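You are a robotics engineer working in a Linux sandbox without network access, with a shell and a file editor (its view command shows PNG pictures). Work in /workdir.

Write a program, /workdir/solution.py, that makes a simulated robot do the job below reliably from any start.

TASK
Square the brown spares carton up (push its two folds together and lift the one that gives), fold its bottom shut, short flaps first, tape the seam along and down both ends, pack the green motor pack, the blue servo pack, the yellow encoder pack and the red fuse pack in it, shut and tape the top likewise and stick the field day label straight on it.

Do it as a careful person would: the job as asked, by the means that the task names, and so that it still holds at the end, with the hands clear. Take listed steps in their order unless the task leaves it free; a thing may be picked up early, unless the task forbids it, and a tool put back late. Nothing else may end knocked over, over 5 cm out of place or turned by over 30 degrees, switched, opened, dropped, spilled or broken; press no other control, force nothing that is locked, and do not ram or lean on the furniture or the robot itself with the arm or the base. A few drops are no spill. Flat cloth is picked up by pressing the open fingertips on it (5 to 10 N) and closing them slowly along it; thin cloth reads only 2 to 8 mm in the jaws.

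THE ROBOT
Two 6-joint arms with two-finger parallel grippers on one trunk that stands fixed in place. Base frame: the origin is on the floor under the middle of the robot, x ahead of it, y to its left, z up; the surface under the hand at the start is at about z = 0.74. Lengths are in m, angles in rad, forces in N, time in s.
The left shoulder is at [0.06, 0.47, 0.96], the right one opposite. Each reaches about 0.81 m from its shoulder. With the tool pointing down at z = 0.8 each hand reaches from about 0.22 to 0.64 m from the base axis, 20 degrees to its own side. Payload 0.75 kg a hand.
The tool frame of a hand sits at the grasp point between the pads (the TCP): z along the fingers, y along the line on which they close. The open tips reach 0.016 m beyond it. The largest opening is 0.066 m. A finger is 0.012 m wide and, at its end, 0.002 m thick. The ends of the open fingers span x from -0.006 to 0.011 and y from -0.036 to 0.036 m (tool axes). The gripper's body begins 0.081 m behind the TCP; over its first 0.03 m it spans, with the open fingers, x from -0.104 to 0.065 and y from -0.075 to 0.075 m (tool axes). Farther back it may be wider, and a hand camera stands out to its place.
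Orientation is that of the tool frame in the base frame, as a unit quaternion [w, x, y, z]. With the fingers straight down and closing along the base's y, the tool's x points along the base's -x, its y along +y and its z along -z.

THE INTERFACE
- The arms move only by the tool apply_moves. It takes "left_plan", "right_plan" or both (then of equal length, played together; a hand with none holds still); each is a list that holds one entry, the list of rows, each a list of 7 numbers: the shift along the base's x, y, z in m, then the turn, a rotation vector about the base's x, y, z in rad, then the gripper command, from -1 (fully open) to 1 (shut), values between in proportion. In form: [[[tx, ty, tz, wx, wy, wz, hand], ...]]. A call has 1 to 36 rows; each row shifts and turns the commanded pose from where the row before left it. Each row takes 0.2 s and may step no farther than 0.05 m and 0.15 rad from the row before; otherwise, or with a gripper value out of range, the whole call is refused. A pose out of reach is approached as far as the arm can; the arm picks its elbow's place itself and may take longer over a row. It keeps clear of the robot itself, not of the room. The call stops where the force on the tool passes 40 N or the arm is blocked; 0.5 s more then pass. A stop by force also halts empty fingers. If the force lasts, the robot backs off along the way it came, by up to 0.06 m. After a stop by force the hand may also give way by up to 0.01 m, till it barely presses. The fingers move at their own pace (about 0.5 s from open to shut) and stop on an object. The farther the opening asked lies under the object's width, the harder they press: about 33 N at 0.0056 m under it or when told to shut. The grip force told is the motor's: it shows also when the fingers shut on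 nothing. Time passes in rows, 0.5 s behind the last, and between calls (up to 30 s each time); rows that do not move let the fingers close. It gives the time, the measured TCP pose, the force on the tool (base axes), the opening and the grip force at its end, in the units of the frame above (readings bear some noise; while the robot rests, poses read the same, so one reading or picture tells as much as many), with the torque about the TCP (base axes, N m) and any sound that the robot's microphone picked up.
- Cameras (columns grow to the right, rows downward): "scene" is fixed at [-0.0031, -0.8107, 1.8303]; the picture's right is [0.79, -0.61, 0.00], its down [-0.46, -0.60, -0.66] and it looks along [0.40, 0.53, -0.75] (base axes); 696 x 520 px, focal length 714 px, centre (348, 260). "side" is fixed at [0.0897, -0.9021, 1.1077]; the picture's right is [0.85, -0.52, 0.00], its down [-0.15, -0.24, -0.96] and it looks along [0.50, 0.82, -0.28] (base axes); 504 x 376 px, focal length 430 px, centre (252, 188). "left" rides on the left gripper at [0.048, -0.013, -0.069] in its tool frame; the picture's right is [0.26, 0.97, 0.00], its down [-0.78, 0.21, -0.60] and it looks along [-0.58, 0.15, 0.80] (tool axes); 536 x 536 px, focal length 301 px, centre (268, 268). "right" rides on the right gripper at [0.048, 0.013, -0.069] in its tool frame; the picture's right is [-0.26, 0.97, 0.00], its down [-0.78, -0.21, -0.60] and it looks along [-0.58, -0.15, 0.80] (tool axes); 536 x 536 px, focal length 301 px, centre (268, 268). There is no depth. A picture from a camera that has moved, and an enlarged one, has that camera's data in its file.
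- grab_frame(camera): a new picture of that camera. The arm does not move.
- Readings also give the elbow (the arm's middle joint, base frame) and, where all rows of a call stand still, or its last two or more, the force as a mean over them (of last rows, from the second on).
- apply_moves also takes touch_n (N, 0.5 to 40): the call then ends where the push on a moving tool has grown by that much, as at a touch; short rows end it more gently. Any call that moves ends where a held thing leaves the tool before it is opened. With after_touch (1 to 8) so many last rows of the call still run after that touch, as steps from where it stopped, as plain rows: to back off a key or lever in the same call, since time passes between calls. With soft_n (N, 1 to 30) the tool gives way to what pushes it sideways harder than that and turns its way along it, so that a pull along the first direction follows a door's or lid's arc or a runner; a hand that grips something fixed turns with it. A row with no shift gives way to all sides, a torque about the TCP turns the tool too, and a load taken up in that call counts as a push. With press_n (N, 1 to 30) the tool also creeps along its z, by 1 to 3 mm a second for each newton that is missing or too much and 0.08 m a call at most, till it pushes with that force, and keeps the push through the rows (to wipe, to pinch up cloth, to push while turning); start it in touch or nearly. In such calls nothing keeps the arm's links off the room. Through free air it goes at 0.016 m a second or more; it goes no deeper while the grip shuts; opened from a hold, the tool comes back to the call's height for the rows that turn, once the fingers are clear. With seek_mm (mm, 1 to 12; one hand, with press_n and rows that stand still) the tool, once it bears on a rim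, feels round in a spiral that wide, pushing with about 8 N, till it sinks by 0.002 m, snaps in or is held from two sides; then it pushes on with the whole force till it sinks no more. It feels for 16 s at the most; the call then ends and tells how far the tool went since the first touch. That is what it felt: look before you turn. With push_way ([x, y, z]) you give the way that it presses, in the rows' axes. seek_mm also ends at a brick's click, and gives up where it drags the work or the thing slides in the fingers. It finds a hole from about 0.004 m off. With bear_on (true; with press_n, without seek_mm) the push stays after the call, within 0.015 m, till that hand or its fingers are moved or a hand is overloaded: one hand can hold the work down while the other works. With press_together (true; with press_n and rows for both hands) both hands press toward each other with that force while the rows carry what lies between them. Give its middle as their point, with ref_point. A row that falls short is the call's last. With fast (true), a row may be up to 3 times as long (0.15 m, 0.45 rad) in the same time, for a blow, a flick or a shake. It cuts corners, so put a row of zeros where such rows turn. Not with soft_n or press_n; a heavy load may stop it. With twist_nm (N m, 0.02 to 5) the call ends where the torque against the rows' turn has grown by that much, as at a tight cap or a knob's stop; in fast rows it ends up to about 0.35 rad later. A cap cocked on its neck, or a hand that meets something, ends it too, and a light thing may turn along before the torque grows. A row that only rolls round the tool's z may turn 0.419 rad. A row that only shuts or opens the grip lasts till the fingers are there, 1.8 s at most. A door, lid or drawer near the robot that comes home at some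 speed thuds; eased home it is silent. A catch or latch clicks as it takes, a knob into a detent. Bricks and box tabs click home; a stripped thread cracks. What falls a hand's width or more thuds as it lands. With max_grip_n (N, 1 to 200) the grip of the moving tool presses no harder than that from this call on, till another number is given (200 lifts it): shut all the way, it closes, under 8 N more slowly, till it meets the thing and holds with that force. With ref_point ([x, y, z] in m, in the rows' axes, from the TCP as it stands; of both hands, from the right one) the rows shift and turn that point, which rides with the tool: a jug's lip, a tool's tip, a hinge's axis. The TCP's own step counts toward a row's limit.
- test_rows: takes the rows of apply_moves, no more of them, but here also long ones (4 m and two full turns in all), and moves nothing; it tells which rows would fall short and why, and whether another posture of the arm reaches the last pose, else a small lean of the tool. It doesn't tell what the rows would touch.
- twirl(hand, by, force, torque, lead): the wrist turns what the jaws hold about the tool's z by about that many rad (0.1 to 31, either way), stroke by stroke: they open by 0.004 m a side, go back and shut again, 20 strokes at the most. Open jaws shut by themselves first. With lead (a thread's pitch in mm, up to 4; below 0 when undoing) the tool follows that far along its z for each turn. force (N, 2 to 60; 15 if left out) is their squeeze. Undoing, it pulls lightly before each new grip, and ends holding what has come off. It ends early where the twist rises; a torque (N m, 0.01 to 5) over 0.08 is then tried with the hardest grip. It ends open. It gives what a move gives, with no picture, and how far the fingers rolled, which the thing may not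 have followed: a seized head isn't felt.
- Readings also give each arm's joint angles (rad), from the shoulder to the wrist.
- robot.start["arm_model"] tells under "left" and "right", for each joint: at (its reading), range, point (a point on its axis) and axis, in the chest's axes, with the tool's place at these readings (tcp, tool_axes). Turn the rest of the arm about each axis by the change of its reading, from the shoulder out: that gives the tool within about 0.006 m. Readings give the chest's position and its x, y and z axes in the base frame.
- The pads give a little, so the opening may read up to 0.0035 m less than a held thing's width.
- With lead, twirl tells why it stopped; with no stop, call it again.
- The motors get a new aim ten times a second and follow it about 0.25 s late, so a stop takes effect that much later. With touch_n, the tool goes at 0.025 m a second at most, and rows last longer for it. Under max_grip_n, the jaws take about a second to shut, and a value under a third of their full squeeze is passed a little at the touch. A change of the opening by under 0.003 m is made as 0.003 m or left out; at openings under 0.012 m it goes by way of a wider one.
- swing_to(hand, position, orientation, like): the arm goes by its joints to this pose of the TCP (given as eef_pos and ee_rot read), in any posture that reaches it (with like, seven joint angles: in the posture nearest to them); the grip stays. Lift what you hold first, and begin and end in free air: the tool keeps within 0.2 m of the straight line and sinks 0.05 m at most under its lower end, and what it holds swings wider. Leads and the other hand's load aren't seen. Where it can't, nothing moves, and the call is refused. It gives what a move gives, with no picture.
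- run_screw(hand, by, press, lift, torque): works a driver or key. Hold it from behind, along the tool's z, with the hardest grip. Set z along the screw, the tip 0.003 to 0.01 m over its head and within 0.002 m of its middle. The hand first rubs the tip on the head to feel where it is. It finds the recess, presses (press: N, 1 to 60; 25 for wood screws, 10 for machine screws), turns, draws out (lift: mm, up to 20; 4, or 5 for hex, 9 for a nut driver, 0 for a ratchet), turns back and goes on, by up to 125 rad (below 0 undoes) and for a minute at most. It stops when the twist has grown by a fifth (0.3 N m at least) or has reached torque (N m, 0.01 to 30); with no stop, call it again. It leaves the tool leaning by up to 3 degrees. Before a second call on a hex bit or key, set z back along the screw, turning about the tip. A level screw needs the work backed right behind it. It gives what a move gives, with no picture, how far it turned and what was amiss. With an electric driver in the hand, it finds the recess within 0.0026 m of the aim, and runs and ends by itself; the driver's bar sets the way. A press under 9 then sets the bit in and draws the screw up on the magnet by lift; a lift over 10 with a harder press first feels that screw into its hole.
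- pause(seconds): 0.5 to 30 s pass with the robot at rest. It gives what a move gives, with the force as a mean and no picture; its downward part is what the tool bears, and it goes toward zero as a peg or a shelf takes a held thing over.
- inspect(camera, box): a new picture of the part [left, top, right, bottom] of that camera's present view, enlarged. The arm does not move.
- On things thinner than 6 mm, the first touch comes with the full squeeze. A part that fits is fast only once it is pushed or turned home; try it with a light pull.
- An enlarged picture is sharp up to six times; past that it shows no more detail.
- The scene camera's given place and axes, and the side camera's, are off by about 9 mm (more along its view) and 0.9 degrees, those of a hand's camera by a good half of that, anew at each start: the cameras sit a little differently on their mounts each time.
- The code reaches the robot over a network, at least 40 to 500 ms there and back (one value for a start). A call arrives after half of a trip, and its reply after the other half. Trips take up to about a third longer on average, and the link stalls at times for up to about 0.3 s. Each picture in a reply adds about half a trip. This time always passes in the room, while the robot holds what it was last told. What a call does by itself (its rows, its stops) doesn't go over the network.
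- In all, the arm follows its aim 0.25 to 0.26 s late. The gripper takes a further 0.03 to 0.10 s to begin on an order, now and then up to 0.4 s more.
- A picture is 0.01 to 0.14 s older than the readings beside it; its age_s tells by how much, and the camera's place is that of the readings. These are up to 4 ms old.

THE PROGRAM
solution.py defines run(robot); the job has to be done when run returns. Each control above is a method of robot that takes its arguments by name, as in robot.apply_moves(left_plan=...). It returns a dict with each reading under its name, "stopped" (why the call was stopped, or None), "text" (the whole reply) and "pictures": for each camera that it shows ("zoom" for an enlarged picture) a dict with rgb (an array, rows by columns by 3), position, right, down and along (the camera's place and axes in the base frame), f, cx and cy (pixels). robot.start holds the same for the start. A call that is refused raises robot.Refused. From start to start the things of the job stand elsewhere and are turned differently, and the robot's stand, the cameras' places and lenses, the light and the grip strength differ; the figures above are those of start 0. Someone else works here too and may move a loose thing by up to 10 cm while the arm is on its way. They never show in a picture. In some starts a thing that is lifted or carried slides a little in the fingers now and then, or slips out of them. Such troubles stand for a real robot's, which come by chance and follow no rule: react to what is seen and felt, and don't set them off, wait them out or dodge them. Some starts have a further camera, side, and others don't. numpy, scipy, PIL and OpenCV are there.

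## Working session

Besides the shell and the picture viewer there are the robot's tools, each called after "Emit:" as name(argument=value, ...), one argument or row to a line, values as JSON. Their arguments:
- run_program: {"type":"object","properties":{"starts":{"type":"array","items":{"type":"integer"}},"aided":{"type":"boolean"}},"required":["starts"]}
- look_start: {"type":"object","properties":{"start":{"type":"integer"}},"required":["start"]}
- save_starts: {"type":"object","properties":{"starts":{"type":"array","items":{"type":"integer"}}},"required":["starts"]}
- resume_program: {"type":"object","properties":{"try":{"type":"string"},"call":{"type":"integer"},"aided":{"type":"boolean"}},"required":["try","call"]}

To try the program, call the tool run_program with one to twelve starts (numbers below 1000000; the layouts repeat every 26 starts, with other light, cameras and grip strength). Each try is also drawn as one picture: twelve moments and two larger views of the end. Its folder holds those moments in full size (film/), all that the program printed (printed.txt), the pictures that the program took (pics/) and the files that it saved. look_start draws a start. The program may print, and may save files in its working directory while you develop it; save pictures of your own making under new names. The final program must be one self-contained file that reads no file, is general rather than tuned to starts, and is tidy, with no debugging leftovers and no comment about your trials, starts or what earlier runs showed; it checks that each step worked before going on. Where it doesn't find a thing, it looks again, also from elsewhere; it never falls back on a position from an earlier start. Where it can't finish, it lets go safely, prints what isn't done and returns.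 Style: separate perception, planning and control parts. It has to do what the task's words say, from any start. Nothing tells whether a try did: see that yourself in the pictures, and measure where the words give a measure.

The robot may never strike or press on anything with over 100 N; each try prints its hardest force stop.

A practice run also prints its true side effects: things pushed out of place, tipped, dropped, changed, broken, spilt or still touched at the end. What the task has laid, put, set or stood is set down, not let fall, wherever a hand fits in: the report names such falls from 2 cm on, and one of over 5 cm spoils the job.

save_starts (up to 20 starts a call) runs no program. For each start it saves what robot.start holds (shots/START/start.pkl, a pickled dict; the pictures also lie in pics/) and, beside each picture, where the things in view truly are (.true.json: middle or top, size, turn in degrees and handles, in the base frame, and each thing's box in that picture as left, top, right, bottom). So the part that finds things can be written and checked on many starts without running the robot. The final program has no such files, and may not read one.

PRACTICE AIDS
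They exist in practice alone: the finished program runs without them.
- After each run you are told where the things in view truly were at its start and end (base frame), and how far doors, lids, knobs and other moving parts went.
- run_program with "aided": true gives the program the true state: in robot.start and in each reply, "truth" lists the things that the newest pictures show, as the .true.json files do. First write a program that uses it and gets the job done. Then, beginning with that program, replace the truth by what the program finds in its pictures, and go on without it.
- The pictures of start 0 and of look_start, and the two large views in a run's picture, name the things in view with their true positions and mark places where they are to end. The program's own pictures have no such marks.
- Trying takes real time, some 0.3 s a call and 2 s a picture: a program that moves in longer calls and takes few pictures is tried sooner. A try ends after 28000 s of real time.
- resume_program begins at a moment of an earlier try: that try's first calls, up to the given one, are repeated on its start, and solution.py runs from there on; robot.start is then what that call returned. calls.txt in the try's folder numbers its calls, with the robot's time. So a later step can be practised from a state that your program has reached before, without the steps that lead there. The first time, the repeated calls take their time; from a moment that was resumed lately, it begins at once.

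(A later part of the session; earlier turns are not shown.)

```bash
cd /workdir; sed -n 293,324p src/f_plan.py; cat src/g_rig.py src/h_hands.py
```

```text
            reached.add(stop)
            onward = [(stop[0] + 1, *spot) for spot in spots + [last[1:]] if math.dist(spot, stop[1:]) < 0.07]
            for step in ([last] if stop[0] == turns else onward) + [(0, *spot) for spot in spots if stop == first]:
                if step == last or at(step)[1] > 0.1:
                    heapq.heappush(queue, (cost + 0.25 - 0.1 * at(step)[1] + math.dist(step[1:], stop[1:]), stops + [step]))
        raise Trouble("there is no room to turn the flat carton")

    @staticmethod
    def can(plan, *arguments):
        try:
            plan(*arguments)
        except Trouble:
            return False
        return True

    # ---- the carton between both hands

    def both_ends(self, start, goal, roll, lift, gap, without):
        """Both hands' move between two axes of the carton, and its margin. Shut fingers may meet the ends askew."""
        def margins(paths):
            return self.margins(Move(paths, gap), ("carton", *without))

        force = 14 if self.world.packed else 8
        styles = list(itertools.product((0, 20, -20, 40, -40), (13, 17), [0], [0.17]) if roll else
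                      itertools.product([0], (17, 35, 56), [0] if gap else (0, 20, -20, 40, -40), (0.17, 0.09)))
        paths = {side: choose([(0.005 * abs(aside + skew) - over + 0.17,
                                carrying(side, start, goal, roll, lift, force, first + aside, tilt, skew, over))
                               for first in (0, 180) for aside, tilt, skew, over in styles],
                              lambda path: margins({side: path}), "carry the carton") for side in SIDES}
        return Move(paths, gap), min(margins(paths))

    def rolling(self, carton, goal, rolls, without=()):


# ======================================================================
# Control: moving the arms
# ======================================================================

ROW_TIME = 0.2


class Arm:
    """One arm: turns true tool poses into commands that make up for its offsets, sag and friction."""

    def __init__(self, side, start):
        self.side = side
        self.model = ArmModel(start["arm_model"][side], np.array(start["chest position"], float))
        self.offsets = np.zeros(6)  # true joint angles less the readings
        self.jaws = -1.0
        self.weight, self.balance = 0.0, np.zeros(3)  # of what it holds, in the tool frame
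        self.update(start)
        self.hold()

    def update(self, reply):
        w, x, y, z = reply[self.side + "_ee_rot"]
        self.reported = Pose(reply[self.side + "_eef_pos"], Rotation.from_quat([x, y, z, w]).as_matrix())
        self.read = np.array(reply[self.side + "_joint angles"], float)[self.model.used]
        self.force = np.array(reply[self.side + "_ft_force"], float)
        self.gap = float(reply[self.side + "_finger_gap"])

    def correct(self, offsets):
        self.offsets = offsets
        self.model.limits = self.model.ranges + np.column_stack([np.maximum(offsets, 0), np.minimum(offsets, 0)])

    @property
    def q(self):
        return self.read + self.offsets

    @property
    def pose(self):
        return self.model.chain(self.q)[0]

    def hold(self):
        """Take over the robot's own state after a stop: it aims at where it stands."""
        self.aim, self.sent, self.wanted = self.pose, self.reported, self.read
        self.lead, self.trim = np.zeros(6), np.zeros(6)

    def track(self, poses):
        track = self.model.follow(poses, self.q)
        if track is None or self.model.room(track) < 0:
            raise Trouble("a move of the %s arm is out of reach" % self.side)
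        return track

    def bearing_load(self, pose, q):
        """The joint angles to aim at for the hand to be at a pose, whose true joint angles are q."""
        return q - self.offsets + self.model.give(q, pose.pushing(Z * self.weight, pose(self.balance)).load)

    def row(self, pose, q):
        wanted = self.bearing_load(pose, q) + self.trim
        self.lead = np.clip(self.lead + 10 * (wanted - self.wanted), -JOINT_FRICTION, JOINT_FRICTION)
        command = self.model.chain(wanted + self.lead)[0]
        step = np.r_[command.p - self.sent.p, to_rotvec(command.R @ self.sent.R.T)]
        step[:3] *= min(1.0, 0.0495 / max(norm(step[:3]), 1e-9))
        step[3:] *= min(1.0, 0.149 / max(norm(step[3:]), 1e-9))
        self.sent = Pose(self.sent.p + step[:3], from_rotvec(step[3:]) @ self.sent.R)
        self.aim, self.wanted = pose, wanted
        return [float(v) for v in step] + [self.jaws]

    @property
    def aimed(self):
        return self.track([self.aim])[0]


class Rig:
    """Both arms. Goals are true tool poses, given as {side: pose or list of poses}."""

    def __init__(self, robot):
        self.robot = robot
        self.arms = {s: Arm(s, robot.start) for s in SIDES}

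    def __getitem__(self, side):
        return self.arms[side]

    def note(self, reply, sides):
        """Take in the reply to a call in which these hands took part."""
        for arm in self.arms.values():
            arm.update(reply)
        if reply["stopped"]:
            for side in sides:
                self[side].hold()
            raise Trouble(reply["stopped"])
        return reply

    def jump(self, side, q):
        """Let the robot go to these near joint angles by its own way; its aim is known from then on."""
        arm = self[side]
        aim = arm.model.chain(q)[0]
        wanted, like = arm.bearing_load(aim, q), np.zeros(7)
        like[arm.model.used] = wanted
        command = arm.model.chain(wanted)[0]
        x, y, z, w = Rotation.from_matrix(command.R).as_quat()
        self.note(self.robot.swing_to(hand=side, position=command.p.tolist(), orientation=[w, x, y, z], like=like.tolist()),
                  [side])
        arm.hold()
        arm.aim, arm.sent, arm.wanted = aim, command, wanted

    def take_over(self, side):
        self.jump(side, self[side].q)

    def play(self, paths):
        """Send each hand's poses, one a row."""
        tracks = {s: list(zip(poses, self[s].track(poses))) for s, poses in paths.items()}
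        for first in range(0, max(len(t) for t in tracks.values()), 36):
            plans = {s + "_plan": [[self[s].row(*step) for step in t[first:first + 36]]] for s, t in tracks.items()}
            if "out of reach" in self.note(self.robot.apply_moves(**plans), tracks)["text"]:
                for side in tracks:
                    self.take_over(side)
                raise Trouble("a move fell short")

    def go(self, paths, speed=0.15, spin=0.6):
        """Move through waypoints along straight lines; the hands reach their n-th waypoints together."""
        paths = {s: [self[s].aim] + (p if isinstance(p, list) else [p]) for s, p in paths.items()}
        legs = max(len(p) for p in paths.values()) - 1
        paths = {s: p + [p[-1]] * (legs + 1 - len(p)) for s, p in paths.items()}
        steps = {s: [] for s in paths}
        for i in range(legs):
            seconds = 0.0
            for s, p in paths.items():
                distance, angle = p[i].gap(p[i + 1])
                seconds = max(seconds, distance / speed, angle / spin, norm(p[i + 1].load - p[i].load) / 12)
                if distance > 0.05:
                    self[s].trim = np.zeros(6)
            rows = max(1, math.ceil(seconds / ROW_TIME - 1e-6))
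            for s, p in paths.items():
                steps[s] += [p[i].toward(p[i + 1], k / rows) for k in range(1, rows + 1)]
        self.play(steps)

    def push(self, paths, speed):
        """Go through waypoints against something that yields. A hand that trails pushes harder till it has caught up."""
        more = dict.fromkeys(paths, 0.0)
        for poses in zip(*paths.values()):
            goals = dict(zip(paths, poses))
            ways = {side: pose.load[:3] / max(norm(pose.load[:3]), 0.1) for side, pose in goals.items()}
            for _ in range(4):
                self.go({side: pose.pushing(more[side] * ways[side]) for side, pose in goals.items()}, speed)
                lags = {side: (pose.p - self[side].pose.p) @ ways[side] for side, pose in goals.items()}
                for side, lag in lags.items():
                    if lag:
                        missing = lag / self[side].model.softness(self[side].q, ways[side])
                        more[side] = float(np.clip(more[side] + 0.8 * missing, -norm(goals[side].load[:3]), 8))
                if max(lags.values()) < 0.007:
                    break
            if max(lags.values()) > 0.014:
                raise Trouble("what the hands push doesn't yield")

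    def set_jaws(self, side, gap):
        jaws = float(np.clip(1 - 2 * gap / MAX_GAP, -1, 1))
        if jaws != self[side].jaws:
            self[side].jaws = jaws
            self.play({side: [self[side].aim]})

    def settle(self, sides, tolerance=0.0015, tries=2):
        """In free air, bring the hands onto their aims by making up for what the joints still miss."""
        for _ in range(tries):
            late = [self[s] for s in sides if self[s].pose.gap(self[s].aim)[0] > tolerance]
            for arm in late:
                arm.trim = arm.trim + np.clip(arm.aimed - arm.q, -0.03, 0.03)
            if late:
                self.play({arm.side: [arm.aim] for arm in late})

    def swing(self, goals, speed=0.22, spin=0.7):
        """Go to joint angles. The robot's own planner takes a wrist through its straight posture."""
        starts, rows = {}, 0
        for side, goal in goals.items():
            arm = self[side]
            arm.trim = np.zeros(6)
            stops = arm.model.stops(arm.aimed, goal)
            if len(stops) > 2:
                self.swing({side: stops[1]}, speed, spin)
                self.jump(side, stops[2])
            starts[side] = arm.aimed
            probe = [arm.model.chain(q)[0] for q in np.linspace(starts[side], goal, 13)]
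            seconds = 12 * max(max(np.divide(a.gap(b), (speed, spin))) for a, b in zip(probe, probe[1:]))
            rows = max(rows, math.ceil(seconds / ROW_TIME - 0.01))
        if rows:
            self.play({s: [self[s].model.chain(q)[0] for q in np.linspace(starts[s], goals[s], rows + 1)[1:]] for s in goals})

    def pause(self, seconds):
        self.note(self.robot.pause(seconds=seconds), SIDES)


class Eyes:
    """Takes pictures and places them with the calibration."""

    def __init__(self, robot, rig):
        self.robot, self.rig = robot, rig
        self.calibration = Calibration({side: rig[side].model for side in SIDES})
        self.gains = {}

    def view(self, camera):
        return View(self.robot.grab_frame(camera=camera)["pictures"][camera], camera, self.rig.arms.get(camera))

    def read(self, view, hiding=None):
        """The view as a sight, without what lies behind the hiding balls."""
        self.calibration.place(view)
        if hiding is not None:
            view.cover(hiding)
        return Sight(view, self.gains[view.camera])

    def calibrate(self, views):
        if self.calibration.fit(views) > 0.003:
            raise Trouble("the pictures don't agree well enough to calibrate the arms")
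        for camera in Calibration.CAMERAS:
            self.gains[camera] = white_balance([view for view in views if view.camera == camera])
        for side in SIDES:
            self.rig[side].correct(self.calibration.offsets(side))
            self.rig.take_over(side)
        return [self.read(view) for view in views]


def part(move, first, last=None):
    """Some of a move's waypoints."""
    return {side: path[first:last] for side, path in move.paths.items()}


class Hands:
    """Takes the hands about the room on clear ways."""

    def __init__(self, rig, planner):
        self.rig, self.planner = rig, planner
        self.held = dict.fromkeys(SIDES)  # balls that cover what each hand holds, in its tool frame

    def balls(self, side):
        return self.planner.balls(side, [self.rig[side].aim], self.rig[side].gap, self.held[side])

    def travel(self, side, path, gap=None, other_stays=False):
        """Bring a hand to the start of a path, in the posture that suits all of it. The other hand makes way.

        A heavy thing is carried low, and turned the short way round.
        """
        arm, held = self.rig[side], self.held[side]
        margin, goal = arm.model.rate(path, arm.aimed)
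        if margin < -0.2:
            raise Trouble("a move of the %s arm is out of reach" % side)
        if arm.weight:
            goal = min((q for room, q in arm.model.postures(path) if room >= min(margin, 0.1)),
                       key=functools.partial(arm.model.turning, arm.aimed))
        widest = arm.gap if gap is None or held is not None else max(arm.gap, gap)

        def route():
            return self.planner.route(side, arm.aimed, goal, widest, held, self.balls(OTHER[side]), arm.weight > 0)

        if np.abs(goal - arm.aimed).max() > 0.002:
            if not other_stays and (apart(self.planner.balls(side, along(path), widest, held), self.balls(OTHER[side])) < 0.05
                                    or not self.planner.can(route)):
                self.rest(OTHER[side])
            for q in route():
                self.rig.swing({side: q}, spin=0.7 if held is None else 0.4)
        if gap is not None and held is None:
            self.rig.set_jaws(side, gap)

    def begin(self, move):
        for k, (side, path) in enumerate(move.paths.items()):
            there = self.rig[side].aim.gap(path[0])[0] < 0.02
            self.travel(side, path, move.gap, k > 0 or there and len(move.paths) > 1)

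    def rest(self, side):
        self.travel(side, [self.planner.home(side)], other_stays=True)

    def hold(self, side, thing=None, grip=None, weight=0.0, balance=(0, 0, 0)):
        """Note what a hand holds from now on: a thing in its own frame, and the hand's pose in that frame."""
        arm = self.rig[side]
        self.held[side] = None if thing is None else swept(outline(thing), [grip.inv()])
        arm.weight, arm.balance = weight, np.zeros(3) if thing is None else grip.inv()(balance)

    def withdraw(self, side):
        """Draw a hand out of whatever it is doing: a little back, and up."""
        arm = self.rig[side]
        here = arm.pose
        inward = unit((arm.model.shoulder - here.p) * (1, 1, 0))
        rise = max(SAFE_LEVEL - 0.05 - here.p[2], 0)
        for height, back in ((rise, 0), (rise, 0.04), (rise / 2, 0.04), (0, 0)) if rise else ():
            drawn = here.shifted(-here.R[:, 2] * 0.025)
            path = [here, drawn, drawn.shifted(Z * height + inward * back)]
            if self.planner.can(arm.track, along(path)):
                self.rig.go({side: path}, speed=0.08)
                break

    def take_over(self, side):
        """The robot refuses this while the hands are close together."""
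        try:
            self.rig.take_over(side)
        except self.rig.robot.Refused:
            self.rest(side)
            self.rig.take_over(side)


class Scout:
    """Keeps the planner's world up to date by looking at it."""

    def __init__(self, eyes, hands):
        self.eyes, self.hands, self.rig, self.planner = eyes, hands, hands.rig, hands.planner
        self.fallen = {}  # the points of the table over which things have left a hand

    def sights(self, cameras):
        """Pictures from where the cameras are now."""
        return [self.eyes.read(self.eyes.view(camera), np.concatenate(
            [self.hands.balls(side) for side in SIDES if side != camera])) for camera in cameras]

    def look(self, target, sides, distance, around=0, slant=35):
        """Pictures of a target by those of these hands that get to see it, from their shoulders' side or so far round."""
        sights = []
        for side in sides:
            view = side, target, distance, bearing(self.rig[side].model.shoulder - target) + rad(around), slant
            if self.hands.held[side] is None and self.planner.can(self.planner.watch, *view):
                self.hands.begin(self.planner.watch(*view))
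                sights += self.sights([side])
        return sights

    def look_at_end(self, side):
        """A picture of the end of the carton that is toward a hand, and of its top."""
        carton = self.planner.world.things["carton"]
        target = carton.frame((0, SIGN[side] * END, carton.top - 0.01))
        self.hands.begin(self.planner.watch(side, target, 0.24, bearing(target - carton.frame.p), 45))
        return self.sights([side])[0]

    def look_inside(self, name):
        """Find the open carton anew from right above, and a pack if it is in there."""
        world = self.planner.world
        sights = [sight for around in (70, -20)
                  for sight in self.look(world.things["carton"].frame(Z * 0.05), ["right"], 0.29, around, 12)]
        carton = self.locate("carton", sights=sights)
        tops = [block.corners()[:, 2].max() for block in world.packed.values()]
        block = find_pack(sights, name, TABLE + vec(FLOOR, *tops))
        return block if block and carton.holds(block) else None

    def look_at_label(self):
        """The angle by which the label is askew on the carton; None if it is not on there."""
        sights = self.look(self.planner.world.things["carton"].frame(Z * TALL), SIDES, 0.33, 0, 25)
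        place = label_place(self.locate("carton", sights=sights), "left")
        label = find_label(sights, place)
        return label and abs(wrap(label.yaw - place.yaw))

    def sweep(self):
        """Pictures of the whole table."""
        sights = []
        for side, y in (("left", 0.4), ("left", 0.2), ("left", 0), ("right", -0.1), ("right", -0.35), ("right", -0.6)):
            for x, around in ((0.36, 25), (0.54, -25)):
                sights += self.look(vec(x, y, TABLE), [side], 0.36, around)
        return sights + self.sights(["scene"])

    def survey(self):
        """Calibrate the arms and the cameras, and find everything."""
        rig, views = self.rig, []
        for side in SIDES:
            rig.take_over(side)
            rig.set_jaws(side, MAX_GAP)
        for k, poses in enumerate(zip(*(surveying(side, rig[side].model.shoulder) for side in SIDES))):
            rig.swing({side: rig[side].model.rate([pose], rig[side].aimed)[1] for side, pose in zip(SIDES, poses)})
            views += [self.eyes.view(camera) for camera in SIDES + ("scene",) * (k in (0, len(SURVEY) - 1))]
        sights = self.eyes.calibrate(views)
        if self.chart(sights):
            missing = self.chart(sights + self.sweep())
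            if missing:
                raise Trouble("not to be seen: " + ", ".join(TITLES[name] for name in missing))

    def chart(self, sights):
        """Make the world from these pictures; returns the names of the things that they don't show."""
        things = {name: thing for name in COLOURS if (thing := self.find(sights, name))}
        edge = table_edge(sights)
        known = [block for thing in things.values() for block in thing.blocks()]
        self.planner.world = World(edge, things, clutter(sights, edge, known))
        return [name for name in COLOURS if name not in things]

    @staticmethod
    def find(sights, name, guess=None):
        if name in PACKS:
            return find_pack(sights, name)
        if name != "carton":
            return find_gun(sights) if name == "gun" else find_feeder(sights)
        if guess is None:
            return find_flat_carton(sights)
        return find_sleeve(sights, guess) if isinstance(guess, Sleeve) else find_carton(sights, guess)

    def locate(self, name, sides=None, sights=()):
        """Find a thing anew: in the pictures given, then from near where it was, then all over the table."""
        things, sights = self.planner.world.things, list(sights)
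        target = self.fallen.pop(name, middle(things[name]))
        sides = sides or (SIDES if name == "carton" else ["left" if target[1] > -0.03 else "right"])
        distance = 0.4 if name == "carton" else 0.3
        looks = [functools.partial(self.look, target, sides, distance + more, around)
                 for more, around in ((0, 0), (0.06, 50), (0.06, -50))]
        if name == "gun":
            looks[0] = lambda: self.look(target, sides, 0.38, 45, 25) + self.look(target, sides, distance)
        for look in [list] * bool(sights) + looks + [self.sweep]:
            sights += look()
            thing = sights and self.find(sights, name, things[name])
            if name in PACKS and isinstance(things["carton"], Carton):
                if things["carton"].holds(thing) if thing else look is looks[0]:
                    thing = self.look_inside(name)
            if thing:
                things[name] = thing
                return thing
        raise Trouble("the %s is not to be seen" % TITLES[name])

    def stays(self, name, sides):
        """Whether a thing that these hands have come to is where it was taken to be. If not, it is found anew."""
        before = self.planner.world.things[name]
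        sights = self.sights([side for side in sides if self.hands.held[side] is None])
        if name not in PACKS and shown_in_place(sights + self.sights(["scene"]), COLOURS[name], before):
            return True
        now = self.locate(name, sights=sights if name in PACKS else ())
        return norm(middle(now) - middle(before)) < 0.015
```

```bash
cd /workdir; cat src/d_see.py
```

```text
# ======================================================================
# Perception: colours and shapes
# ======================================================================

MAT_COLOUR = vec(112, 140, 139)

# Hue (degrees), its tolerance and the least saturation, in the plane of log(red/green) and log(blue/green).
HUES = {"green": (214, 16, 0.33), "blue": (132, 26, 0.27), "yellow": (275, 12, 0.45), "red": (353, 24, 0.38),
        "brown": (299, 30, 0.17), "orange": (295, 16, 0.62), "mat": (183, 24, 0.09)}


def ramp(values, width):
    return np.clip(0.5 + values / width, 0, 1)


def white_balance(views):
    """The gains that give the mat its usual colour in these pictures of one camera."""
    pixels = np.concatenate([view.rgb[::4, ::4][view.clear[::4, ::4] > 0] for view in views]) + 2.0
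    red, blue = np.log(pixels[:, [0, 2]] / pixels[:, [1]]).T
    mat = (np.abs(red + 0.23) < 0.14) & (np.abs(blue) < 0.15) & (pixels[:, 1] > 70)
    return MAT_COLOUR / np.median(pixels[mat], 0) if mat.sum() > 200 else np.ones(3)


class Sight:
    """A placed picture, read as how far each pixel is of each colour. Only the maps that were used last are kept."""

    def __init__(self, view, gains):
        self.view, self.gains = view, gains.astype(np.float32)

    @functools.lru_cache(10)
    def tones(self):
        """Each pixel's hue, saturation and light."""
        rgb = (cv2.GaussianBlur(self.view.rgb.astype(np.float32), (0, 0), 0.7) + 2) * self.gains
        red, blue = np.log(rgb[..., 0] / rgb[..., 1]), np.log(rgb[..., 2] / rgb[..., 1])
        return np.degrees(np.arctan2(blue, red)), np.hypot(red, blue), rgb.max(2) / float(MAT_COLOUR.max())

    @property
    def saturation(self):
        return self.tones()[1]

    @property
    def light(self):
        return self.tones()[2]

    @functools.lru_cache(8)
    def slopes(self):
        """How fast the light changes along the picture's two axes, relative to itself."""
        level = cv2.GaussianBlur(np.log(self.light + 0.05), (0, 0), 0.7)
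        return np.dstack([cv2.Sobel(level, -1, *order, scale=1 / 8) for order in ((1, 0), (0, 1))])

    @functools.lru_cache(20)
    def colour(self, name):
        hues, saturation, light = self.tones()
        if name == "white":
            share = ramp(0.16 - saturation, 0.06) * ramp(light - 1.25, 0.2)
        elif name == "bench":
            share = ramp(0.07 - saturation, 0.03) * ramp(0.3 - np.abs(light - 1.0), 0.1)
        else:
            hue, tolerance, least = HUES[name]
            share = (ramp(tolerance - np.abs(wrap(hues - hue, 360)), 8) * ramp(saturation - least, least / 2)
                     * ramp(light - 0.2, 0.1))
            if name == "mat":
                share *= ramp(0.42 - saturation, 0.06) * ramp(light - 0.4, 0.1)
        return (share * self.view.clear).astype(np.float32)

    @functools.lru_cache(32)
    def evidence(self, name):
        """From 1 where a thing of this colour shows, to -1 where the table does. Print on it counts half."""
        own, mat = self.colour(name), self.colour("mat")
        if name == "white":
            own = cv2.morphologyEx(own, cv2.MORPH_CLOSE, np.ones((9, 9)))
        elif name in PACKS:
            own = np.maximum(own, 0.5 * enclosed(own > 0.5) * (1 - mat))
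        against = np.maximum(np.maximum(mat, 0.5 * self.colour("bench")), 0.25)
        signed = (own - against * np.clip(1 - 2 * own, 0, 1) ** 0.5) * self.view.clear
        return cv2.GaussianBlur(signed.astype(np.float32), (0, 0), 1.3)


def enclosed(mask):
    """The convex hulls of a mask's patches."""
    hulls = np.zeros(mask.shape, np.uint8)
    joined = cv2.morphologyEx(mask.astype(np.uint8), cv2.MORPH_CLOSE, np.ones((5, 5)))
    for outline in cv2.findContours(joined, cv2.RETR_EXTERNAL, cv2.CHAIN_APPROX_SIMPLE)[0]:
        cv2.fillConvexPoly(hulls, cv2.convexHull(outline), 1)
    return hulls


def silhouette(view, pieces):
    """What convex pieces cover in a picture: the slices of their window and a mask of it."""
    local = [view.pose.inv()(points) for points in pieces]
    outlines = [view.centre + view.f * p[:, :2] / np.maximum(p[:, 2:], 0.004) for p in local if p[:, 2].max() > 0.01]
    every = np.concatenate(outlines or [np.zeros((1, 2))])
    low, high = (np.clip(corner, 0, view.clear.shape[::-1]).astype(int) for corner in (every.min(0), every.max(0) + 2))
    mask = np.zeros((high - low)[::-1], np.uint8)
    if mask.size:
        for outline in outlines:
            cv2.fillConvexPoly(mask, cv2.convexHull(((outline - low) * 16).astype(np.int32)), 1, shift=4)
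    return (slice(low[1], high[1]), slice(low[0], high[0])), mask


def covered(sights, pieces, image):
    """The sum over all pictures of image(sight) within the pieces' silhouette."""
    total = 0.0
    for sight in sights:
        window, mask = silhouette(sight.view, pieces)
        if mask.size:
            total += float(np.einsum("ij,ij->", image(sight)[window], mask))
    return total


def share(sights, pieces, image):
    """The mean of image(sight) over the pieces' silhouettes."""
    return covered(sights, pieces, image) / max(covered(sights, pieces, lambda s: s.view.clear.astype(np.float32)), 50)


def best_sights(sights, pieces, count):
    """The pictures that show most of the pieces."""
    areas = [covered([sight], pieces, lambda s: s.view.clear.astype(np.float32)) for sight in sights]
    return [sights[k] for k in np.argsort(areas)[::-1][:count] if areas[k] > 100]


def climb(score, start, steps, halvings=5):
    """Pattern search for the values with the best score."""
    best, steps = np.array(start, float), np.array(steps, float)
    top = score(best)
    for _ in range(halvings + 1):
        for _ in range(12):
            before = best
            for step in np.diag(steps):
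                for trial in (best + step, best - step):
                    if (value := score(trial)) > top:
                        best, top = trial, value
                        break
            if best is before:
                break
            if (value := score(2 * best - before)) > top:
                best, top = 2 * best - before, value
        steps = steps / 2
    return best


def fit_shape(sights, colour, shape, start, steps, count=6):
    """The values for which shape(values), a list of convex pieces, covers the colour best; and how well (0 to 1)."""
    sights = best_sights(sights, shape(start), count)
    values = climb(lambda v: covered(sights, shape(v), lambda s: s.evidence(colour)), start, steps)
    return values, share(sights, shape(values), lambda s: s.evidence(colour))


# The part of the table that the arms can reach, as a frame and its half sizes.
WORK_AREA = flat_pose(0.48, -0.1, TABLE, 0), 0.28, 0.75


def seen_from_above(sights, points, image):
    """The mean of image(sight) at points over the pictures that show them, and the number of those."""
    total, count = np.zeros(points.shape[:2]), np.zeros(points.shape[:2])
    for sight in sights:
        view = sight.view
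        way = view.pose.p - points
        shown = view.sample(points, view.clear) * (way[..., 2] > 0.3 * np.linalg.norm(way, axis=2))
        shown = shown * (way @ view.pose.R[:, 2] < 0)
        total += shown * view.sample(points, image(sight))
        count += shown
    return total / np.maximum(count, 1), count


def likely_places(sights, colour, size, height, count=3, step=0.004):
    """Where a rectangle of this colour may lie at a height over the table: the best (x, y, yaw)."""
    area, half_x, half_y = WORK_AREA
    points = grid(area.shifted(Z * height), half_x, half_y, step)
    mean, shown = seen_from_above(sights, points, lambda s: s.evidence(colour))
    mean = (mean * shown / (shown + 0.5)).astype(np.float32)
    near = np.minimum(*(np.hypot(points[..., 0] - 0.06, points[..., 1] - y) for y in (0.47, -0.47))) < 0.76
    half = step * round((norm(size[:2]) / 2 + 0.015) / step)
    cells = grid(Pose(), half, half, step)
    yaws, scores = np.radians(np.arange(-90, 90, 7.5)), []
    for yaw in yaws:
        distance = Block(flat_pose(0, 0, 0, yaw), (size[0], size[1], 1)).distance(cells)
        inside, ring = distance < 0, (distance > 0.005) & (distance < 0.015)
        scores.append(cv2.filter2D(mean, -1, inside / inside.sum())
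                      - 0.7 * cv2.filter2D(np.maximum(mean, 0), -1, ring / ring.sum()))
    score, turned, places = np.max(scores, 0) * near * (points[..., 0] < 0.7), np.argmax(scores, 0), []
    while len(places) < count and score.max() > 0.1:
        cell = np.unravel_index(score.argmax(), score.shape)
        places.append((*points[cell][:2], yaws[turned[cell]]))
        score[np.linalg.norm(points - points[cell], axis=2) < 0.7 * size[0]] = 0
    return places


# ======================================================================
# Perception: the things. Each finder returns None where the pictures don't show its thing.
# ======================================================================


def find_pack(sights, name, levels=(TABLE,)):
    """The pack as a block that lies at one of these levels, on whichever face; the block's x is its longer side."""
    a, b, c = PACKS[name]
    found = []
    for level in levels:
        for place in likely_places(sights, name, (a, b), level - TABLE + c / 2, 5):
            near = best_sights(sights, [standing_on(level, (a, b, c), *place).corners()], 5)
            fits = []
            for (size, favour), spun in itertools.product((((a, b, c), 1.0), ((a, c, b), 0.92), ((b, c, a), 0.9)), range(4)):
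                values, _ = fit_shape(near, name, lambda v: [standing_on(level, size, *v).corners()],
                                      place + Z * spun * math.pi / 4, (0.006, 0.006, 0.15))
                block = standing_on(level, size, *values)
                fits.append((favour * covered(near, [block.corners()], lambda s: s.evidence(name)), block))
            amount, block = max(fits, key=lambda fit: fit[0])
            quality = share(near, [block.corners()], lambda s: s.evidence(name))
            printed = share(near, [block.corners()], lambda s: s.view.clear * ramp(0.3 - s.saturation, 0.1)
                            * ramp(s.light - 0.6, 0.2) * (1 - s.colour("mat")))
            if quality > 0.3 and printed > 0.1:
                found.append((amount if len(levels) > 1 else quality, block))
    return max(found, key=lambda fit: fit[0])[1] if found else None


def find_flat_carton(sights):
    """The flat carton. The slits between its upper flaps tell which way round it lies."""
    def fitted(start):
        return fit_shape(sights, "brown", lambda v: Sleeve.flat(*v).pieces(), start, (0.008, 0.008, 0.06), 8)

    for place in likely_places(sights, "brown", (LONG + SHORT, TALL + 2 * FLAP), 0.005, 2, 0.008):
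        values, quality = fitted(place)
        if quality > 0.7:
            values = min((values, values + Z * math.pi), key=lambda v: slit_light(sights, Sleeve.flat(*v).frame))
            return Sleeve.flat(*fitted(values)[0])
    return None


def slit_light(sights, frame):
    darkest = []
    for y in (-0.09, 0.09):
        points = grid(frame * Pose((SHORT - LONG / 2, y, 0.01)), 0.012, 0.02, 0.001)
        mean, shown = seen_from_above(sights, points, lambda s: s.light)
        if shown.min() > 0:
            darkest.append(mean.mean(0).min() / np.median(mean))
    return min(darkest, default=1.0)


def find_sleeve(sights, guess):
    """The lying carton near a guess."""
    def sleeve(v):
        angle = float(np.clip(v[3], FLAT, rad(135)))
        return Sleeve(flat_pose(*v[:2], TABLE, v[2]) * Pose(-X * SHORT / 2 * math.cos(angle)), angle)

    starts = [Sleeve(guess.frame, angle) for angle in (FLAT, rad(35), rad(88))]
    fits = [fit_shape(sights, "brown", lambda v: sleeve(v).pieces(), (*start.middle.p[:2], start.frame.yaw, start.angle),
                      (0.012, 0.012, 0.08, 0.15)) for start in starts]
    values, quality = max(fits, key=lambda fit: covered(sights, sleeve(fit[0]).pieces(), lambda s: s.evidence("brown")))
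    return sleeve(values) if quality > 0.6 else None


def find_carton(sights, guess):
    """The standing carton near a guess, with the angles of the flaps that are unsure."""
    def placed(carton, free):
        """The carton where its outline fits best, with these flaps free to bend; and how well it fits."""
        def shifted(v):
            flaps = carton.flaps.copy()
            flaps[free] = np.minimum(v[3:], math.pi / 2)
            return Carton(flat_pose(*v[:2], TABLE, v[2]), carton.inverted, flaps)

        values, quality = fit_shape(sights, "brown", lambda v: shifted(v).pieces(),
                                    (*carton.frame.p[:2], carton.frame.yaw, *carton.flaps[free]),
                                    (0.012, 0.012, 0.08) + (0.15,) * len(free))
        return shifted(values), quality

    sights, unsure = best_sights(sights, guess.pieces(), 6), list(guess.unsure)
    carton, quality = placed(guess, unsure)
    for _ in range(2 * bool(unsure)):
        for flap in unsure:
            carton = carton.bent([flap], flap_angle(sights, carton, flap, guess.flaps[flap]))
        carton, quality = placed(carton, [])
    return carton if quality > 0.6 else None


def flap_angle(sights, carton, flap, likely):
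    """The angle at which a flap's edges show best, and its outline fits."""
    angles = np.radians(np.arange(-102, 91, 2))
    trials = [carton.bent([flap], angle) for angle in angles]
    flaps = [trial.blocks()[1 + flap] for trial in trials]
    rim = np.array([(0, y, 0.5) for y in np.linspace(-0.45, 0.45, 14)]
                   + [(0, y, z) for y in (-0.5, 0.5) for z in np.linspace(-0.1, 0.45, 5)])
    points, onward = (np.array([block.pose(rim * block.size + step * np.where(rim[:, 2:] == 0.5, Y, Z)) for block in flaps])
                      for step in (0, 0.002))
    body, *others = (block for k, block in enumerate(carton.blocks()) if k != 1 + flap)
    screens = [Block(body.pose.shifted(-Z * 0.01), body.size), *others]
    edges = sum(edge_strength(sight, points, onward, screens).mean(1) for sight in sights)
    cover = np.array([covered(sights, trial.pieces(), lambda s: s.evidence("brown")) for trial in trials[::4]])
    outlines = np.interp(angles, angles[::4], cover / max(cover.max(), 1))
    return angles[np.argmax(edges + 10 * outlines - 0.03 * np.abs(angles - likely))]


def edge_strength(sight, points, onward, screens):
    """From 0.5 where an edge runs from a point onward, to -0.5 where none does; 0 where a screen hides the point."""
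    view = sight.view
    pixels = view.project(points)
    across = (view.project(onward) - pixels)[..., ::-1] * (-1, 1)
    across /= np.linalg.norm(across, axis=2, keepdims=True) + 1e-9
    slopes = [cv2.remap(sight.slopes(), (pixels + off * across).astype(np.float32), None, cv2.INTER_LINEAR)
              for off in range(-2, 3)]
    shown = (view.sample(points, view.clear) > 0) & ~np.any([block.hides(view.pose.p, points) for block in screens], 0)
    return shown * (np.minimum(np.abs((slopes * across).sum(3)).max(0) / 0.15, 1) - 0.5)


def find_gun(sights):
    """The tape gun on the table, whichever way up, from its red handle and the roll of tape beside it."""
    @functools.cache
    def reel(sight):
        """The bright side plate, which mirrors the table, may hide a part of the roll."""
        return np.maximum(np.maximum(sight.evidence("orange"), sight.evidence("red")), -0.25)

    def score(gun):
        return 2 * covered(near, [gun.handle.corners()], lambda s: s.evidence("red")) + covered(near, [gun.roll()], reel)

    def fitted(rest, x, y, yaw):
        """The gun that fits best near one whose handle is at this place, if a roll shows there."""
        def gun(v):
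            return Gun(flat_pose(*v[:2], TABLE, v[2]) * rest)

        values = vec(x, y, yaw) - gun((0, 0, yaw)).handle.pose.p * (1, 1, 0)
        if share(near, [gun(values).roll()], lambda s: s.colour("orange")) < 0.15:
            return None
        values = climb(lambda v: score(gun(v)), values, (0.008, 0.008, 0.08), 3)
        if gun(values).up > 0:
            values = fit_shape(near, "red", lambda v: gun(v).pieces(), values, (0.004, 0.004, 0.05))[0]
        return gun(values)

    found = []
    for x, y, yaw in likely_places(sights, "red", (0.12, 0.026), 0.036, 5):
        near = best_sights(sights, [drum(Pose((x, y, TABLE)), 0, 0, 0.12, 0.02, 0.04)], 6)
        guns = [gun for rest in GUN_RESTS for k in (0, math.pi) if (gun := fitted(rest, x, y, yaw + k))]
        for gun in sorted(guns, key=score)[-1:]:
            if share(near, [gun.handle.corners()], lambda s: s.evidence("red")) > 0.5 and share(near, [gun.roll()], reel) > 0.25:
                found.append((score(gun), gun))
    return max(found, key=lambda fit: fit[0])[1] if found else None


def find_held_gun(sights, guess):
    """The tape gun in the hand near a guess. It can tip and slide only along the faces that the jaws hold."""
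    def gun(v):
        return Gun(guess.frame * Pose((v[0], 0, v[1]), turn(Y, v[2])))

    def score(v):
        return (covered(sights, gun(v).pieces(), lambda s: s.evidence("red"))
                + covered(sights, [gun(v).roll()], lambda s: s.evidence("orange")))

    found = gun(max((climb(score, (0, 0, tip), (0.004, 0.004, 0.03)) for tip in (-0.12, 0, 0.12)), key=score))
    return found if share(sights, found.pieces(), lambda s: s.colour("red")) > 0.25 else None


def find_feeder(sights):
    """The feeder with its label; its dark top shows beyond the label's stuck end."""
    level = TABLE + FEEDER_HEIGHT
    found = []
    for place in likely_places(sights, "white", LABEL, FEEDER_HEIGHT, 5):
        (x, y, yaw), quality = fit_shape(sights, "white", lambda v: [standing_on(level, LABEL, *v).corners()], place,
                                         (0.004, 0.004, 0.08))
        for frame in (flat_pose(x, y, level, yaw + k) for k in (0, math.pi)):
            beyond = grid(frame * Pose((0.068, 0, 0)), 0.012, 0.025, 0.004)
            dark = seen_from_above(sights, beyond, lambda s: ramp(0.7 - s.light, 0.2))[0].mean()
            if quality > 0.45 and dark > 0.6:
                found.append((quality + dark, Feeder(frame)))
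    return max(found, key=lambda fit: fit[0])[1] if found else None


def find_label(sights, place):
    """The frame of the label on the carton, near its place."""
    def frame(v):
        return place * flat_pose(*v[:2], 0, v[2])

    values, quality = fit_shape(sights, "white", lambda v: [Block(frame(v), LABEL).corners()], (0, 0, 0), (0.012, 0.012, 0.1))
    return frame(values) if quality > 0.4 else None


def tape_shown(sight, carton, side):
    """Whether tape, which is of a fuller colour than the card beside it, covers one half of the seam and its end."""
    stations = [(y, 0) for y in (0.01, 0.04, 0.07, 0.1)] + [(END, -0.015), (END, -0.03)]
    points = carton.frame([[(x, SIGN[side] * y, carton.top + z) for x in (-0.056, -0.048, -0.006, 0.006, 0.048, 0.056)]
                           for y, z in stations])
    fullness = sight.view.sample(points, cv2.blur(sight.saturation, (5, 5)))
    fullness[sight.view.sample(points, sight.view.clear) == 0] = np.nan
    return bool((np.fmin(*fullness[:, 2:4].T) - np.fmin.reduce(fullness[:, [0, 1, 4, 5]], 1) > 0.15).all())


def shown_in_place(sights, colour, thing):
    """Whether the pictures show a thing where it is taken to be, and no better anywhere near by."""
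    pivot = Pose(middle(thing))
    pieces = [pivot.inv()(piece) for piece in thing.pieces()]

    def shape(v):
        return [(pivot * flat_pose(*v[:2], 0, v[2]))(piece) for piece in pieces]

    near = best_sights(sights, thing.pieces(), 3)
    best = fit_shape(near, colour, shape, (0, 0, 0), (0.02, 0.02, 0.1))[1]
    return share(near, thing.pieces(), lambda s: s.evidence(colour)) > max(0.3, best - 0.12)


def table_edge(sights):
    """The x of the table's front edge."""
    points = grid(flat_pose(0.32, -0.1, TABLE, 0), 0.14, 0.35, 0.002)
    mat = seen_from_above(sights, points, lambda s: s.colour("mat"))[0] > 0.3
    return float(np.percentile(points[0, mat.argmax(1), 0][mat.any(1)], 30))


def clutter(sights, edge, known, step=0.01):
    """Points that fill whatever stands on the table besides the known blocks: the room that no picture sees through."""
    area, half_x, half_y = WORK_AREA
    ground = grid(area, half_x, half_y, step / 2)
    bare = seen_from_above(sights, ground, lambda s: np.maximum(s.colour("mat"), s.colour("bench")))[0]
    taken = (bare < 0.3) & (ground[..., 0] > edge + 0.012)
    for block in known:
        level = np.dstack([ground[..., :2], np.full(taken.shape, block.pose.p[2])])
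        taken &= block.distance(level) > 0.012 + 0.3 * block.size[2]
    taken = cv2.morphologyEx(taken.astype(np.uint8), cv2.MORPH_OPEN, np.ones((2, 2)))

    @functools.cache
    def clear_through(sight):
        """How sure it is that the table shows, in per cent."""
        pixels = np.dstack(np.meshgrid(*map(np.arange, sight.light.shape[::-1])))
        cells = (sight.view.on_level(pixels, TABLE) - ground[0, 0])[..., :2] * (1, -1) / (step / 2)
        behind = cv2.remap(bare, cells.astype(np.float32), None, cv2.INTER_NEAREST) > 0.5
        return (100 * (sight.colour("mat") > 0.85) + 30 * sight.colour("bench") * behind).astype(np.uint8)

    columns, points = ground[::2, ::2][taken[::2, ::2] > 0][None], []
    for height in np.arange(0, 0.28, step):
        if columns.size:
            points.append(columns[0] + Z * height)
            through, count = seen_from_above(sights, columns + Z * (height + step), clear_through)
            columns = columns[:, (count * through)[0] < 80]
    return np.concatenate(points or [np.zeros((1, 3))])
```

```bash
cd /workdir; cat src/y_dev.py | sed -n 1,166p; cat exp/full.py; ls runs/102_start20 | head -80 | tr '\n' ' '; cat runs/102_start20/printed.txt | tail -20
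```

```text
# ---------------------------------------------------------------- development helpers
import pickle, json, os, glob, io, time, traceback
np.set_printoptions(precision=3, suppress=True, linewidth=170)
_G = globals()


class _P(pickle.Pickler):
    def persistent_id(self, o):
        if isinstance(o, type) and _G.get(o.__name__) is o and o.__module__ == Pose.__module__: return o.__name__
        if isinstance(o, Tap): return '@robot'


def dumps(o):
    b = io.BytesIO(); _P(b).dump(o); return b.getvalue()


def loads(b, robot=None):
    class U(pickle.Unpickler):
        def persistent_load(self, k): return robot if k == '@robot' else _G[k]
    return U(io.BytesIO(b)).load()


class Tap:
    """Wraps the robot; logs every call and keeps the newest truth."""
    def __init__(self, robot):
        self._r = robot; self.start = robot.start; self.Refused = robot.Refused
        self.truth = {}; self.n = 0; self.k = 0; self.job = None; self.last = robot.start; self.log = open('log.txt', 'w')
        self._take(robot.start)
    def _take(self, r):
        self.fresh = set()
        for t in r.get('truth') or []:
            k = t['name'].replace('brown spares ', ''); self.truth[k] = t; self.fresh.add(k)
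        if 'left_eef_pos' in r: self.last = r
    def say(self, *a):
        self.log.write('# ' + ' '.join(str(x) for x in a) + '\n'); self.log.flush()
    def __getattr__(self, name):
        f = getattr(self._r, name)
        def call(**k):
            try: r = f(**k)
            except self.Refused as e:
                self.say('REFUSED', name, e); raise
            self.n += 1; self._take(r)
            o = {a: b for a, b in k.items() if not a.endswith('_plan') and a not in ('position', 'orientation', 'like')}
            n = [(a[0], len(b[0])) for a, b in k.items() if a.endswith('_plan')]
            who = [f.name for f in traceback.extract_stack()[:-1] if f.name not in ('play', 'go', 'run', '<module>', 'call', 'wrapped')][-3:]
            s = '%d %s %s%s t=%s %s' % (self.n, name[:5], n or '', o or '', self.last.get('time_s'), '/'.join(who))
            if r.get('stopped'): s += ' STOP=' + str(r['stopped'])
            if 'left_eef_pos' in r and name != 'grab_frame':
                for h in SIDES:
                    if self.job and (h + '_plan' in k or k.get('hand') == h or name == 'pause'):
                        a = self.job.rig[h]; q = np.array(r[h + '_joint angles'])[a.model.used] + a.offsets; m = a.model.chain(q)[0]
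                        s += ' |%s p%s e%s f%s g%.0f' % (h[0], m.p, ((m.p - a.aim.p) * 1000).round().astype(int), np.round(r[h + '_ft_force']).astype(int), 1000 * r[h + '_finger_gap'])
                extra = [l for l in r['text'].split('\n') if not l.startswith(('time_s', 'left_', 'right_', 'chest', 'truth', 'left joints', 'right joints', 'stops so far')) and l.strip()]
                if extra: s += ' || ' + '; '.join(extra)[:400]
            self.log.write(s + '\n'); self.log.flush()
            return r
        return call


def snap(tap, name, cam='scene', centre=None, size=0.5):
    """Saves a picture, enlarged about a point if one is given."""
    if centre is None:
        p = tap.grab_frame(camera=cam)['pictures'][cam]
    else:
        c = tap.cams[cam]; d = np.array(centre) - c['position']; z = d @ c['along']
        u, v = c['cx'] + c['f'] * (d @ c['right']) / z, c['cy'] + c['f'] * (d @ c['down']) / z
        W, H = 2 * c['cx'], 2 * c['cy']; w = min(W, c['f'] * size / z) / 2; h = w * H / W
        u = min(max(u, w), W - w); v = min(max(v, h), H - h)
        p = tap.inspect(camera=cam, box=[int(u - w), int(v - h), int(u + w), int(v + h)])['pictures']['zoom']
    im = np.ascontiguousarray(p['rgb'][..., ::-1]); im = (255 * (im / 255.) ** 0.75).astype(np.uint8)
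    cv2.putText(im, name, (5, 20), 0, 0.7, (0, 255, 255), 2)
    cv2.imwrite('s_%03d_%s.png' % (tap.n, name), im)
    return p


fp = lambda F: '(%.3f %.3f %.1f)' % (*F.p[:2], math.degrees(F.yaw))


def describe(t):
    if isinstance(t, Sleeve): return 'sleeve%s %.0f' % (fp(t.frame), math.degrees(t.angle))
    if isinstance(t, Carton): return 'carton%s %s %s' % (fp(t.frame), 'inv' if t.inverted else 'up', np.degrees(t.flaps).round())
    if isinstance(t, Block): return 'block%s h%.3f' % (fp(t.pose), t.size[2])
    return 'None' if t is None else fp(t.frame) + (' up%d z%s' % (t.up, t.frame.R[:, 1].round(1)) if isinstance(t, Gun) else '')


def true_carton(tap):
    T = tap.truth; s = ''
    if 'carton inside' in tap.fresh: s += ' in %s y%s t%s' % (T['carton inside']['top'], T['carton inside']['yaw'], T['carton inside'].get('tilt'))
    for k in sorted(T):
        if 'now' in T[k] and k in tap.fresh: s += ' %s=%d' % (''.join(w[0] for w in k.split()[1:3]), T[k]['now'])
    return s


def gunstate(job, tap, tag=''):
    """In-hand error of the gun from truth."""
    a = job.rig['right']; tap.grab_frame(camera='right'); t = tap.truth['red tape gun']; G = a.pose * job.in_hand[1].grip.inv()
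    c, h = G.inv()(np.array(t['centre'])), G.inv()(np.array(t['handles'][0])); d = c - h
    tap.say(tag, 'gun c', (c * 1000).round(), 'pitch %.1f pry %.1f' % (math.degrees(math.atan2(d[2], d[0])), math.degrees(math.atan2(d[1], d[0]) - math.atan2(0.0173, 0.0937))), '' if 'red tape gun' in tap.fresh else 'stale')


def ends(job, tap):
    """Close pictures of both ends of the carton."""
    c = job.carton
    for side in SIDES:
        way = SIGN[side] * c.frame.R[:, 1]; target = c.frame((0, SIGN[side] * END, c.top - 0.02))
        opts = [(0.01 * abs(sl - 55) + 0.005 * abs(a), Move({side: [watching(target, turn(Z, rad(a)) @ way, 0.24, sl)]}, MAX_GAP)) for sl in (35, 45, 55, 65) for a in (0, 20, -20, 40, -40)]
        job.hands.begin(choose(opts, job.planner.margins, 'look')); snap(tap, 'end', side)


def after(job, name, extra):
    """Runs extra() after each call of a Job method."""
    f = getattr(Job, name)
    def g(self, *a):
        r = f(self, *a); extra(); return r
    setattr(Job, name, g)


def dev_run(robot, until=None, hook=None, state=None):
    tap = Tap(robot); first = 0
    if isinstance(state, dict): state = state[int(os.getcwd().split('start')[-1])]
    if state:
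        fn, = glob.glob('/workdir/runs/%s_start*/state_*_%s.pkl' % tuple(state.split(':'))) if '_' not in state else glob.glob('/workdir/runs/%s/state_*_%s.pkl' % tuple(state.split(':')))
        first, job, tap.cams, tap.n, truth, last = loads(open(fn, 'rb').read(), tap); tap.truth = {**truth, **tap.truth}; tap.last = last
        if not hasattr(job.planner.world, 'packed'): job.planner.world.packed = job.packed; first = first - (first > 4) - (first > 13)
    else:
        tap.cams = {c: {k: v for k, v in p.items() if k != 'rgb'} for c, p in robot.start['pictures'].items()}; job = Job(tap)
    tap.job = job; _G['TAP'] = tap

    def logged(name):
        f = _G[name]
        def wrapped(sights, *a):
            if 'pack' in name: tap.say('levels', a[1:])  if a[1:] else None
            t0 = time.process_time(); r = f(sights, *a)
            tap.say(name, a[0] if a and isinstance(a[0], str) else '', describe(r) if not isinstance(r, Pose) else (r.p, np.degrees(to_rotvec(r.R))), '%.1fs' % (time.process_time() - t0),
                    ('TRUE' + true_carton(tap)) if 'carton' in name or 'sleeve' in name else '')
            if len(sights) < (20 if 'gun' in name else 8): open('f_%03d_%s.pkl' % (tap.n, name), 'wb').write(dumps(([(s.view, job.eyes.gains[s.view.camera]) for s in sights], a, r)))
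            return r
        _G[name] = wrapped
    for name in [n for n in _G if n.startswith('find_')]: logged(name)
    init = Trouble.__init__
    def trouble(self, *a):
        Exception.__init__(self, *a)
        if 'choose' not in [f.name for f in traceback.extract_stack()[-2:]]: tap.say('TROUBLE', *a)
    Trouble.__init__ = trouble
    now = [first]
    def dump():
        last = {k: v for k, v in tap.last.items() if k in ('time_s',)}
        open('state_%02d_%d.pkl' % (now[0], tap.n), 'wb').write(dumps((now[0], job, tap.cams, tap.n, tap.truth, last)))
    approach = Job.approach
    def dumping(self, *a):
        if not glob.glob('state_*_%d.pkl' % tap.n): dump()
        return approach(self, *a)
    Job.approach = dumping
    if hook and hook(job, tap): return job
    for i, (words, step) in enumerate(job.steps()):
        if i < first: continue
        now[0] = i
        for f in glob.glob('state_*_%d.pkl' % tap.n): os.remove(f)
        dump()
        if i == until: print('until', tap.n, tap.last['time_s']); return job
        tap.say('STEP', i, words, tap.n)
        if not job.attempt(words, step): print('FAILED at', i, tap.n); return job
    print('done', tap.n, tap.last['time_s'])
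    return job
def hook(job,tap):
    after(job,'meet',lambda: tap.say('met',describe(job.carton),job.rig['right'].force))
    for n in ('bend','finish','carry'): after(job,n,lambda: snap(tap,'c','scene',job.carton.frame((0,0,0.1)),0.5))
    f=Scout.look_at_end
    def g(self,side):
        s=f(self,side); cv2.imwrite('s_%03d_end.png'%tap.n,s.view.rgb[...,::-1]); return s
    Scout.look_at_end=g
    r=Job.recover; n=[0]
    def rec(self):
        snap(tap,'fail','scene'); n[0]+=1
        if n[0]>5: raise SystemExit
        r(self)
    Job.recover=rec
def run(robot):
    try: dev_run(robot, hook=hook)
    except SystemExit: pass
calls.txt f_051_find_pack.pkl f_067_find_pack.pkl f_070_find_pack.pkl f_086_find_pack.pkl f_089_find_pack.pkl f_105_find_pack.pkl f_118_find_sleeve.pkl f_129_find_sleeve.pkl f_140_find_sleeve.pkl f_144_find_sleeve.pkl f_172_find_sleeve.pkl f_196_find_carton.pkl f_201_find_carton.pkl f_225_find_carton.pkl f_261_find_carton.pkl f_290_find_carton.pkl f_295_find_gun.pkl f_316_find_carton.pkl f_341_find_held_gun.pkl f_382_find_carton.pkl f_411_find_carton.pkl f_416_find_carton.pkl f_441_find_carton.pkl f_444_find_pack.pkl f_457_find_pack.pkl f_461_find_pack.pkl f_471_find_pack.pkl f_493_find_carton.pkl f_493_find_pack.pkl f_496_find_pack.pkl f_511_find_pack.pkl f_515_find_pack.pkl f_525_find_pack.pkl f_546_find_carton.pkl f_546_find_pack.pkl f_549_find_pack.pkl f_563_find_pack.pkl f_567_find_pack.pkl f_589_find_carton.pkl f_589_find_pack.pkl f_591_find_pack.pkl f_595_find_carton.pkl f_595_find_pack.pkl f_616_find_carton.pkl f_616_find_pack.pkl f_618_find_pack.pkl f_622_find_carton.pkl f_622_find_pack.pkl f_643_find_carton.pkl f_643_find_pack.pkl f_649_find_pack.pkl f_653_find_carton.pkl f_653_find_pack.pkl f_671_find_carton.pkl f_671_find_pack.pkl f_673_find_pack.pkl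 f_677_find_carton.pkl f_677_find_pack.pkl f_698_find_carton.pkl f_698_find_pack.pkl f_700_find_pack.pkl f_704_find_carton.pkl f_704_find_pack.pkl f_725_find_carton.pkl f_725_find_pack.pkl f_731_find_pack.pkl f_735_find_carton.pkl f_735_find_pack.pkl f_756_find_carton.pkl f_756_find_pack.pkl f_758_find_pack.pkl f_762_find_carton.pkl f_762_find_pack.pkl f_780_find_carton.pkl f_780_find_pack.pkl f_782_find_pack.pkl f_786_find_carton.pkl f_786_find_pack.pkl f_805_find_carton.pkl Trouble in packing the green pack: a hand is held up on its way.
Trouble in packing the blue pack: a hand is held up on its way.
Trouble in packing the yellow pack: the yellow pack doesn't lie in its place.
Trouble in packing the yellow pack: the yellow pack doesn't lie in its place.
Trouble in packing the yellow pack: the yellow pack doesn't lie in its place.
Trouble in packing the yellow pack: the yellow pack doesn't lie in its place.
```

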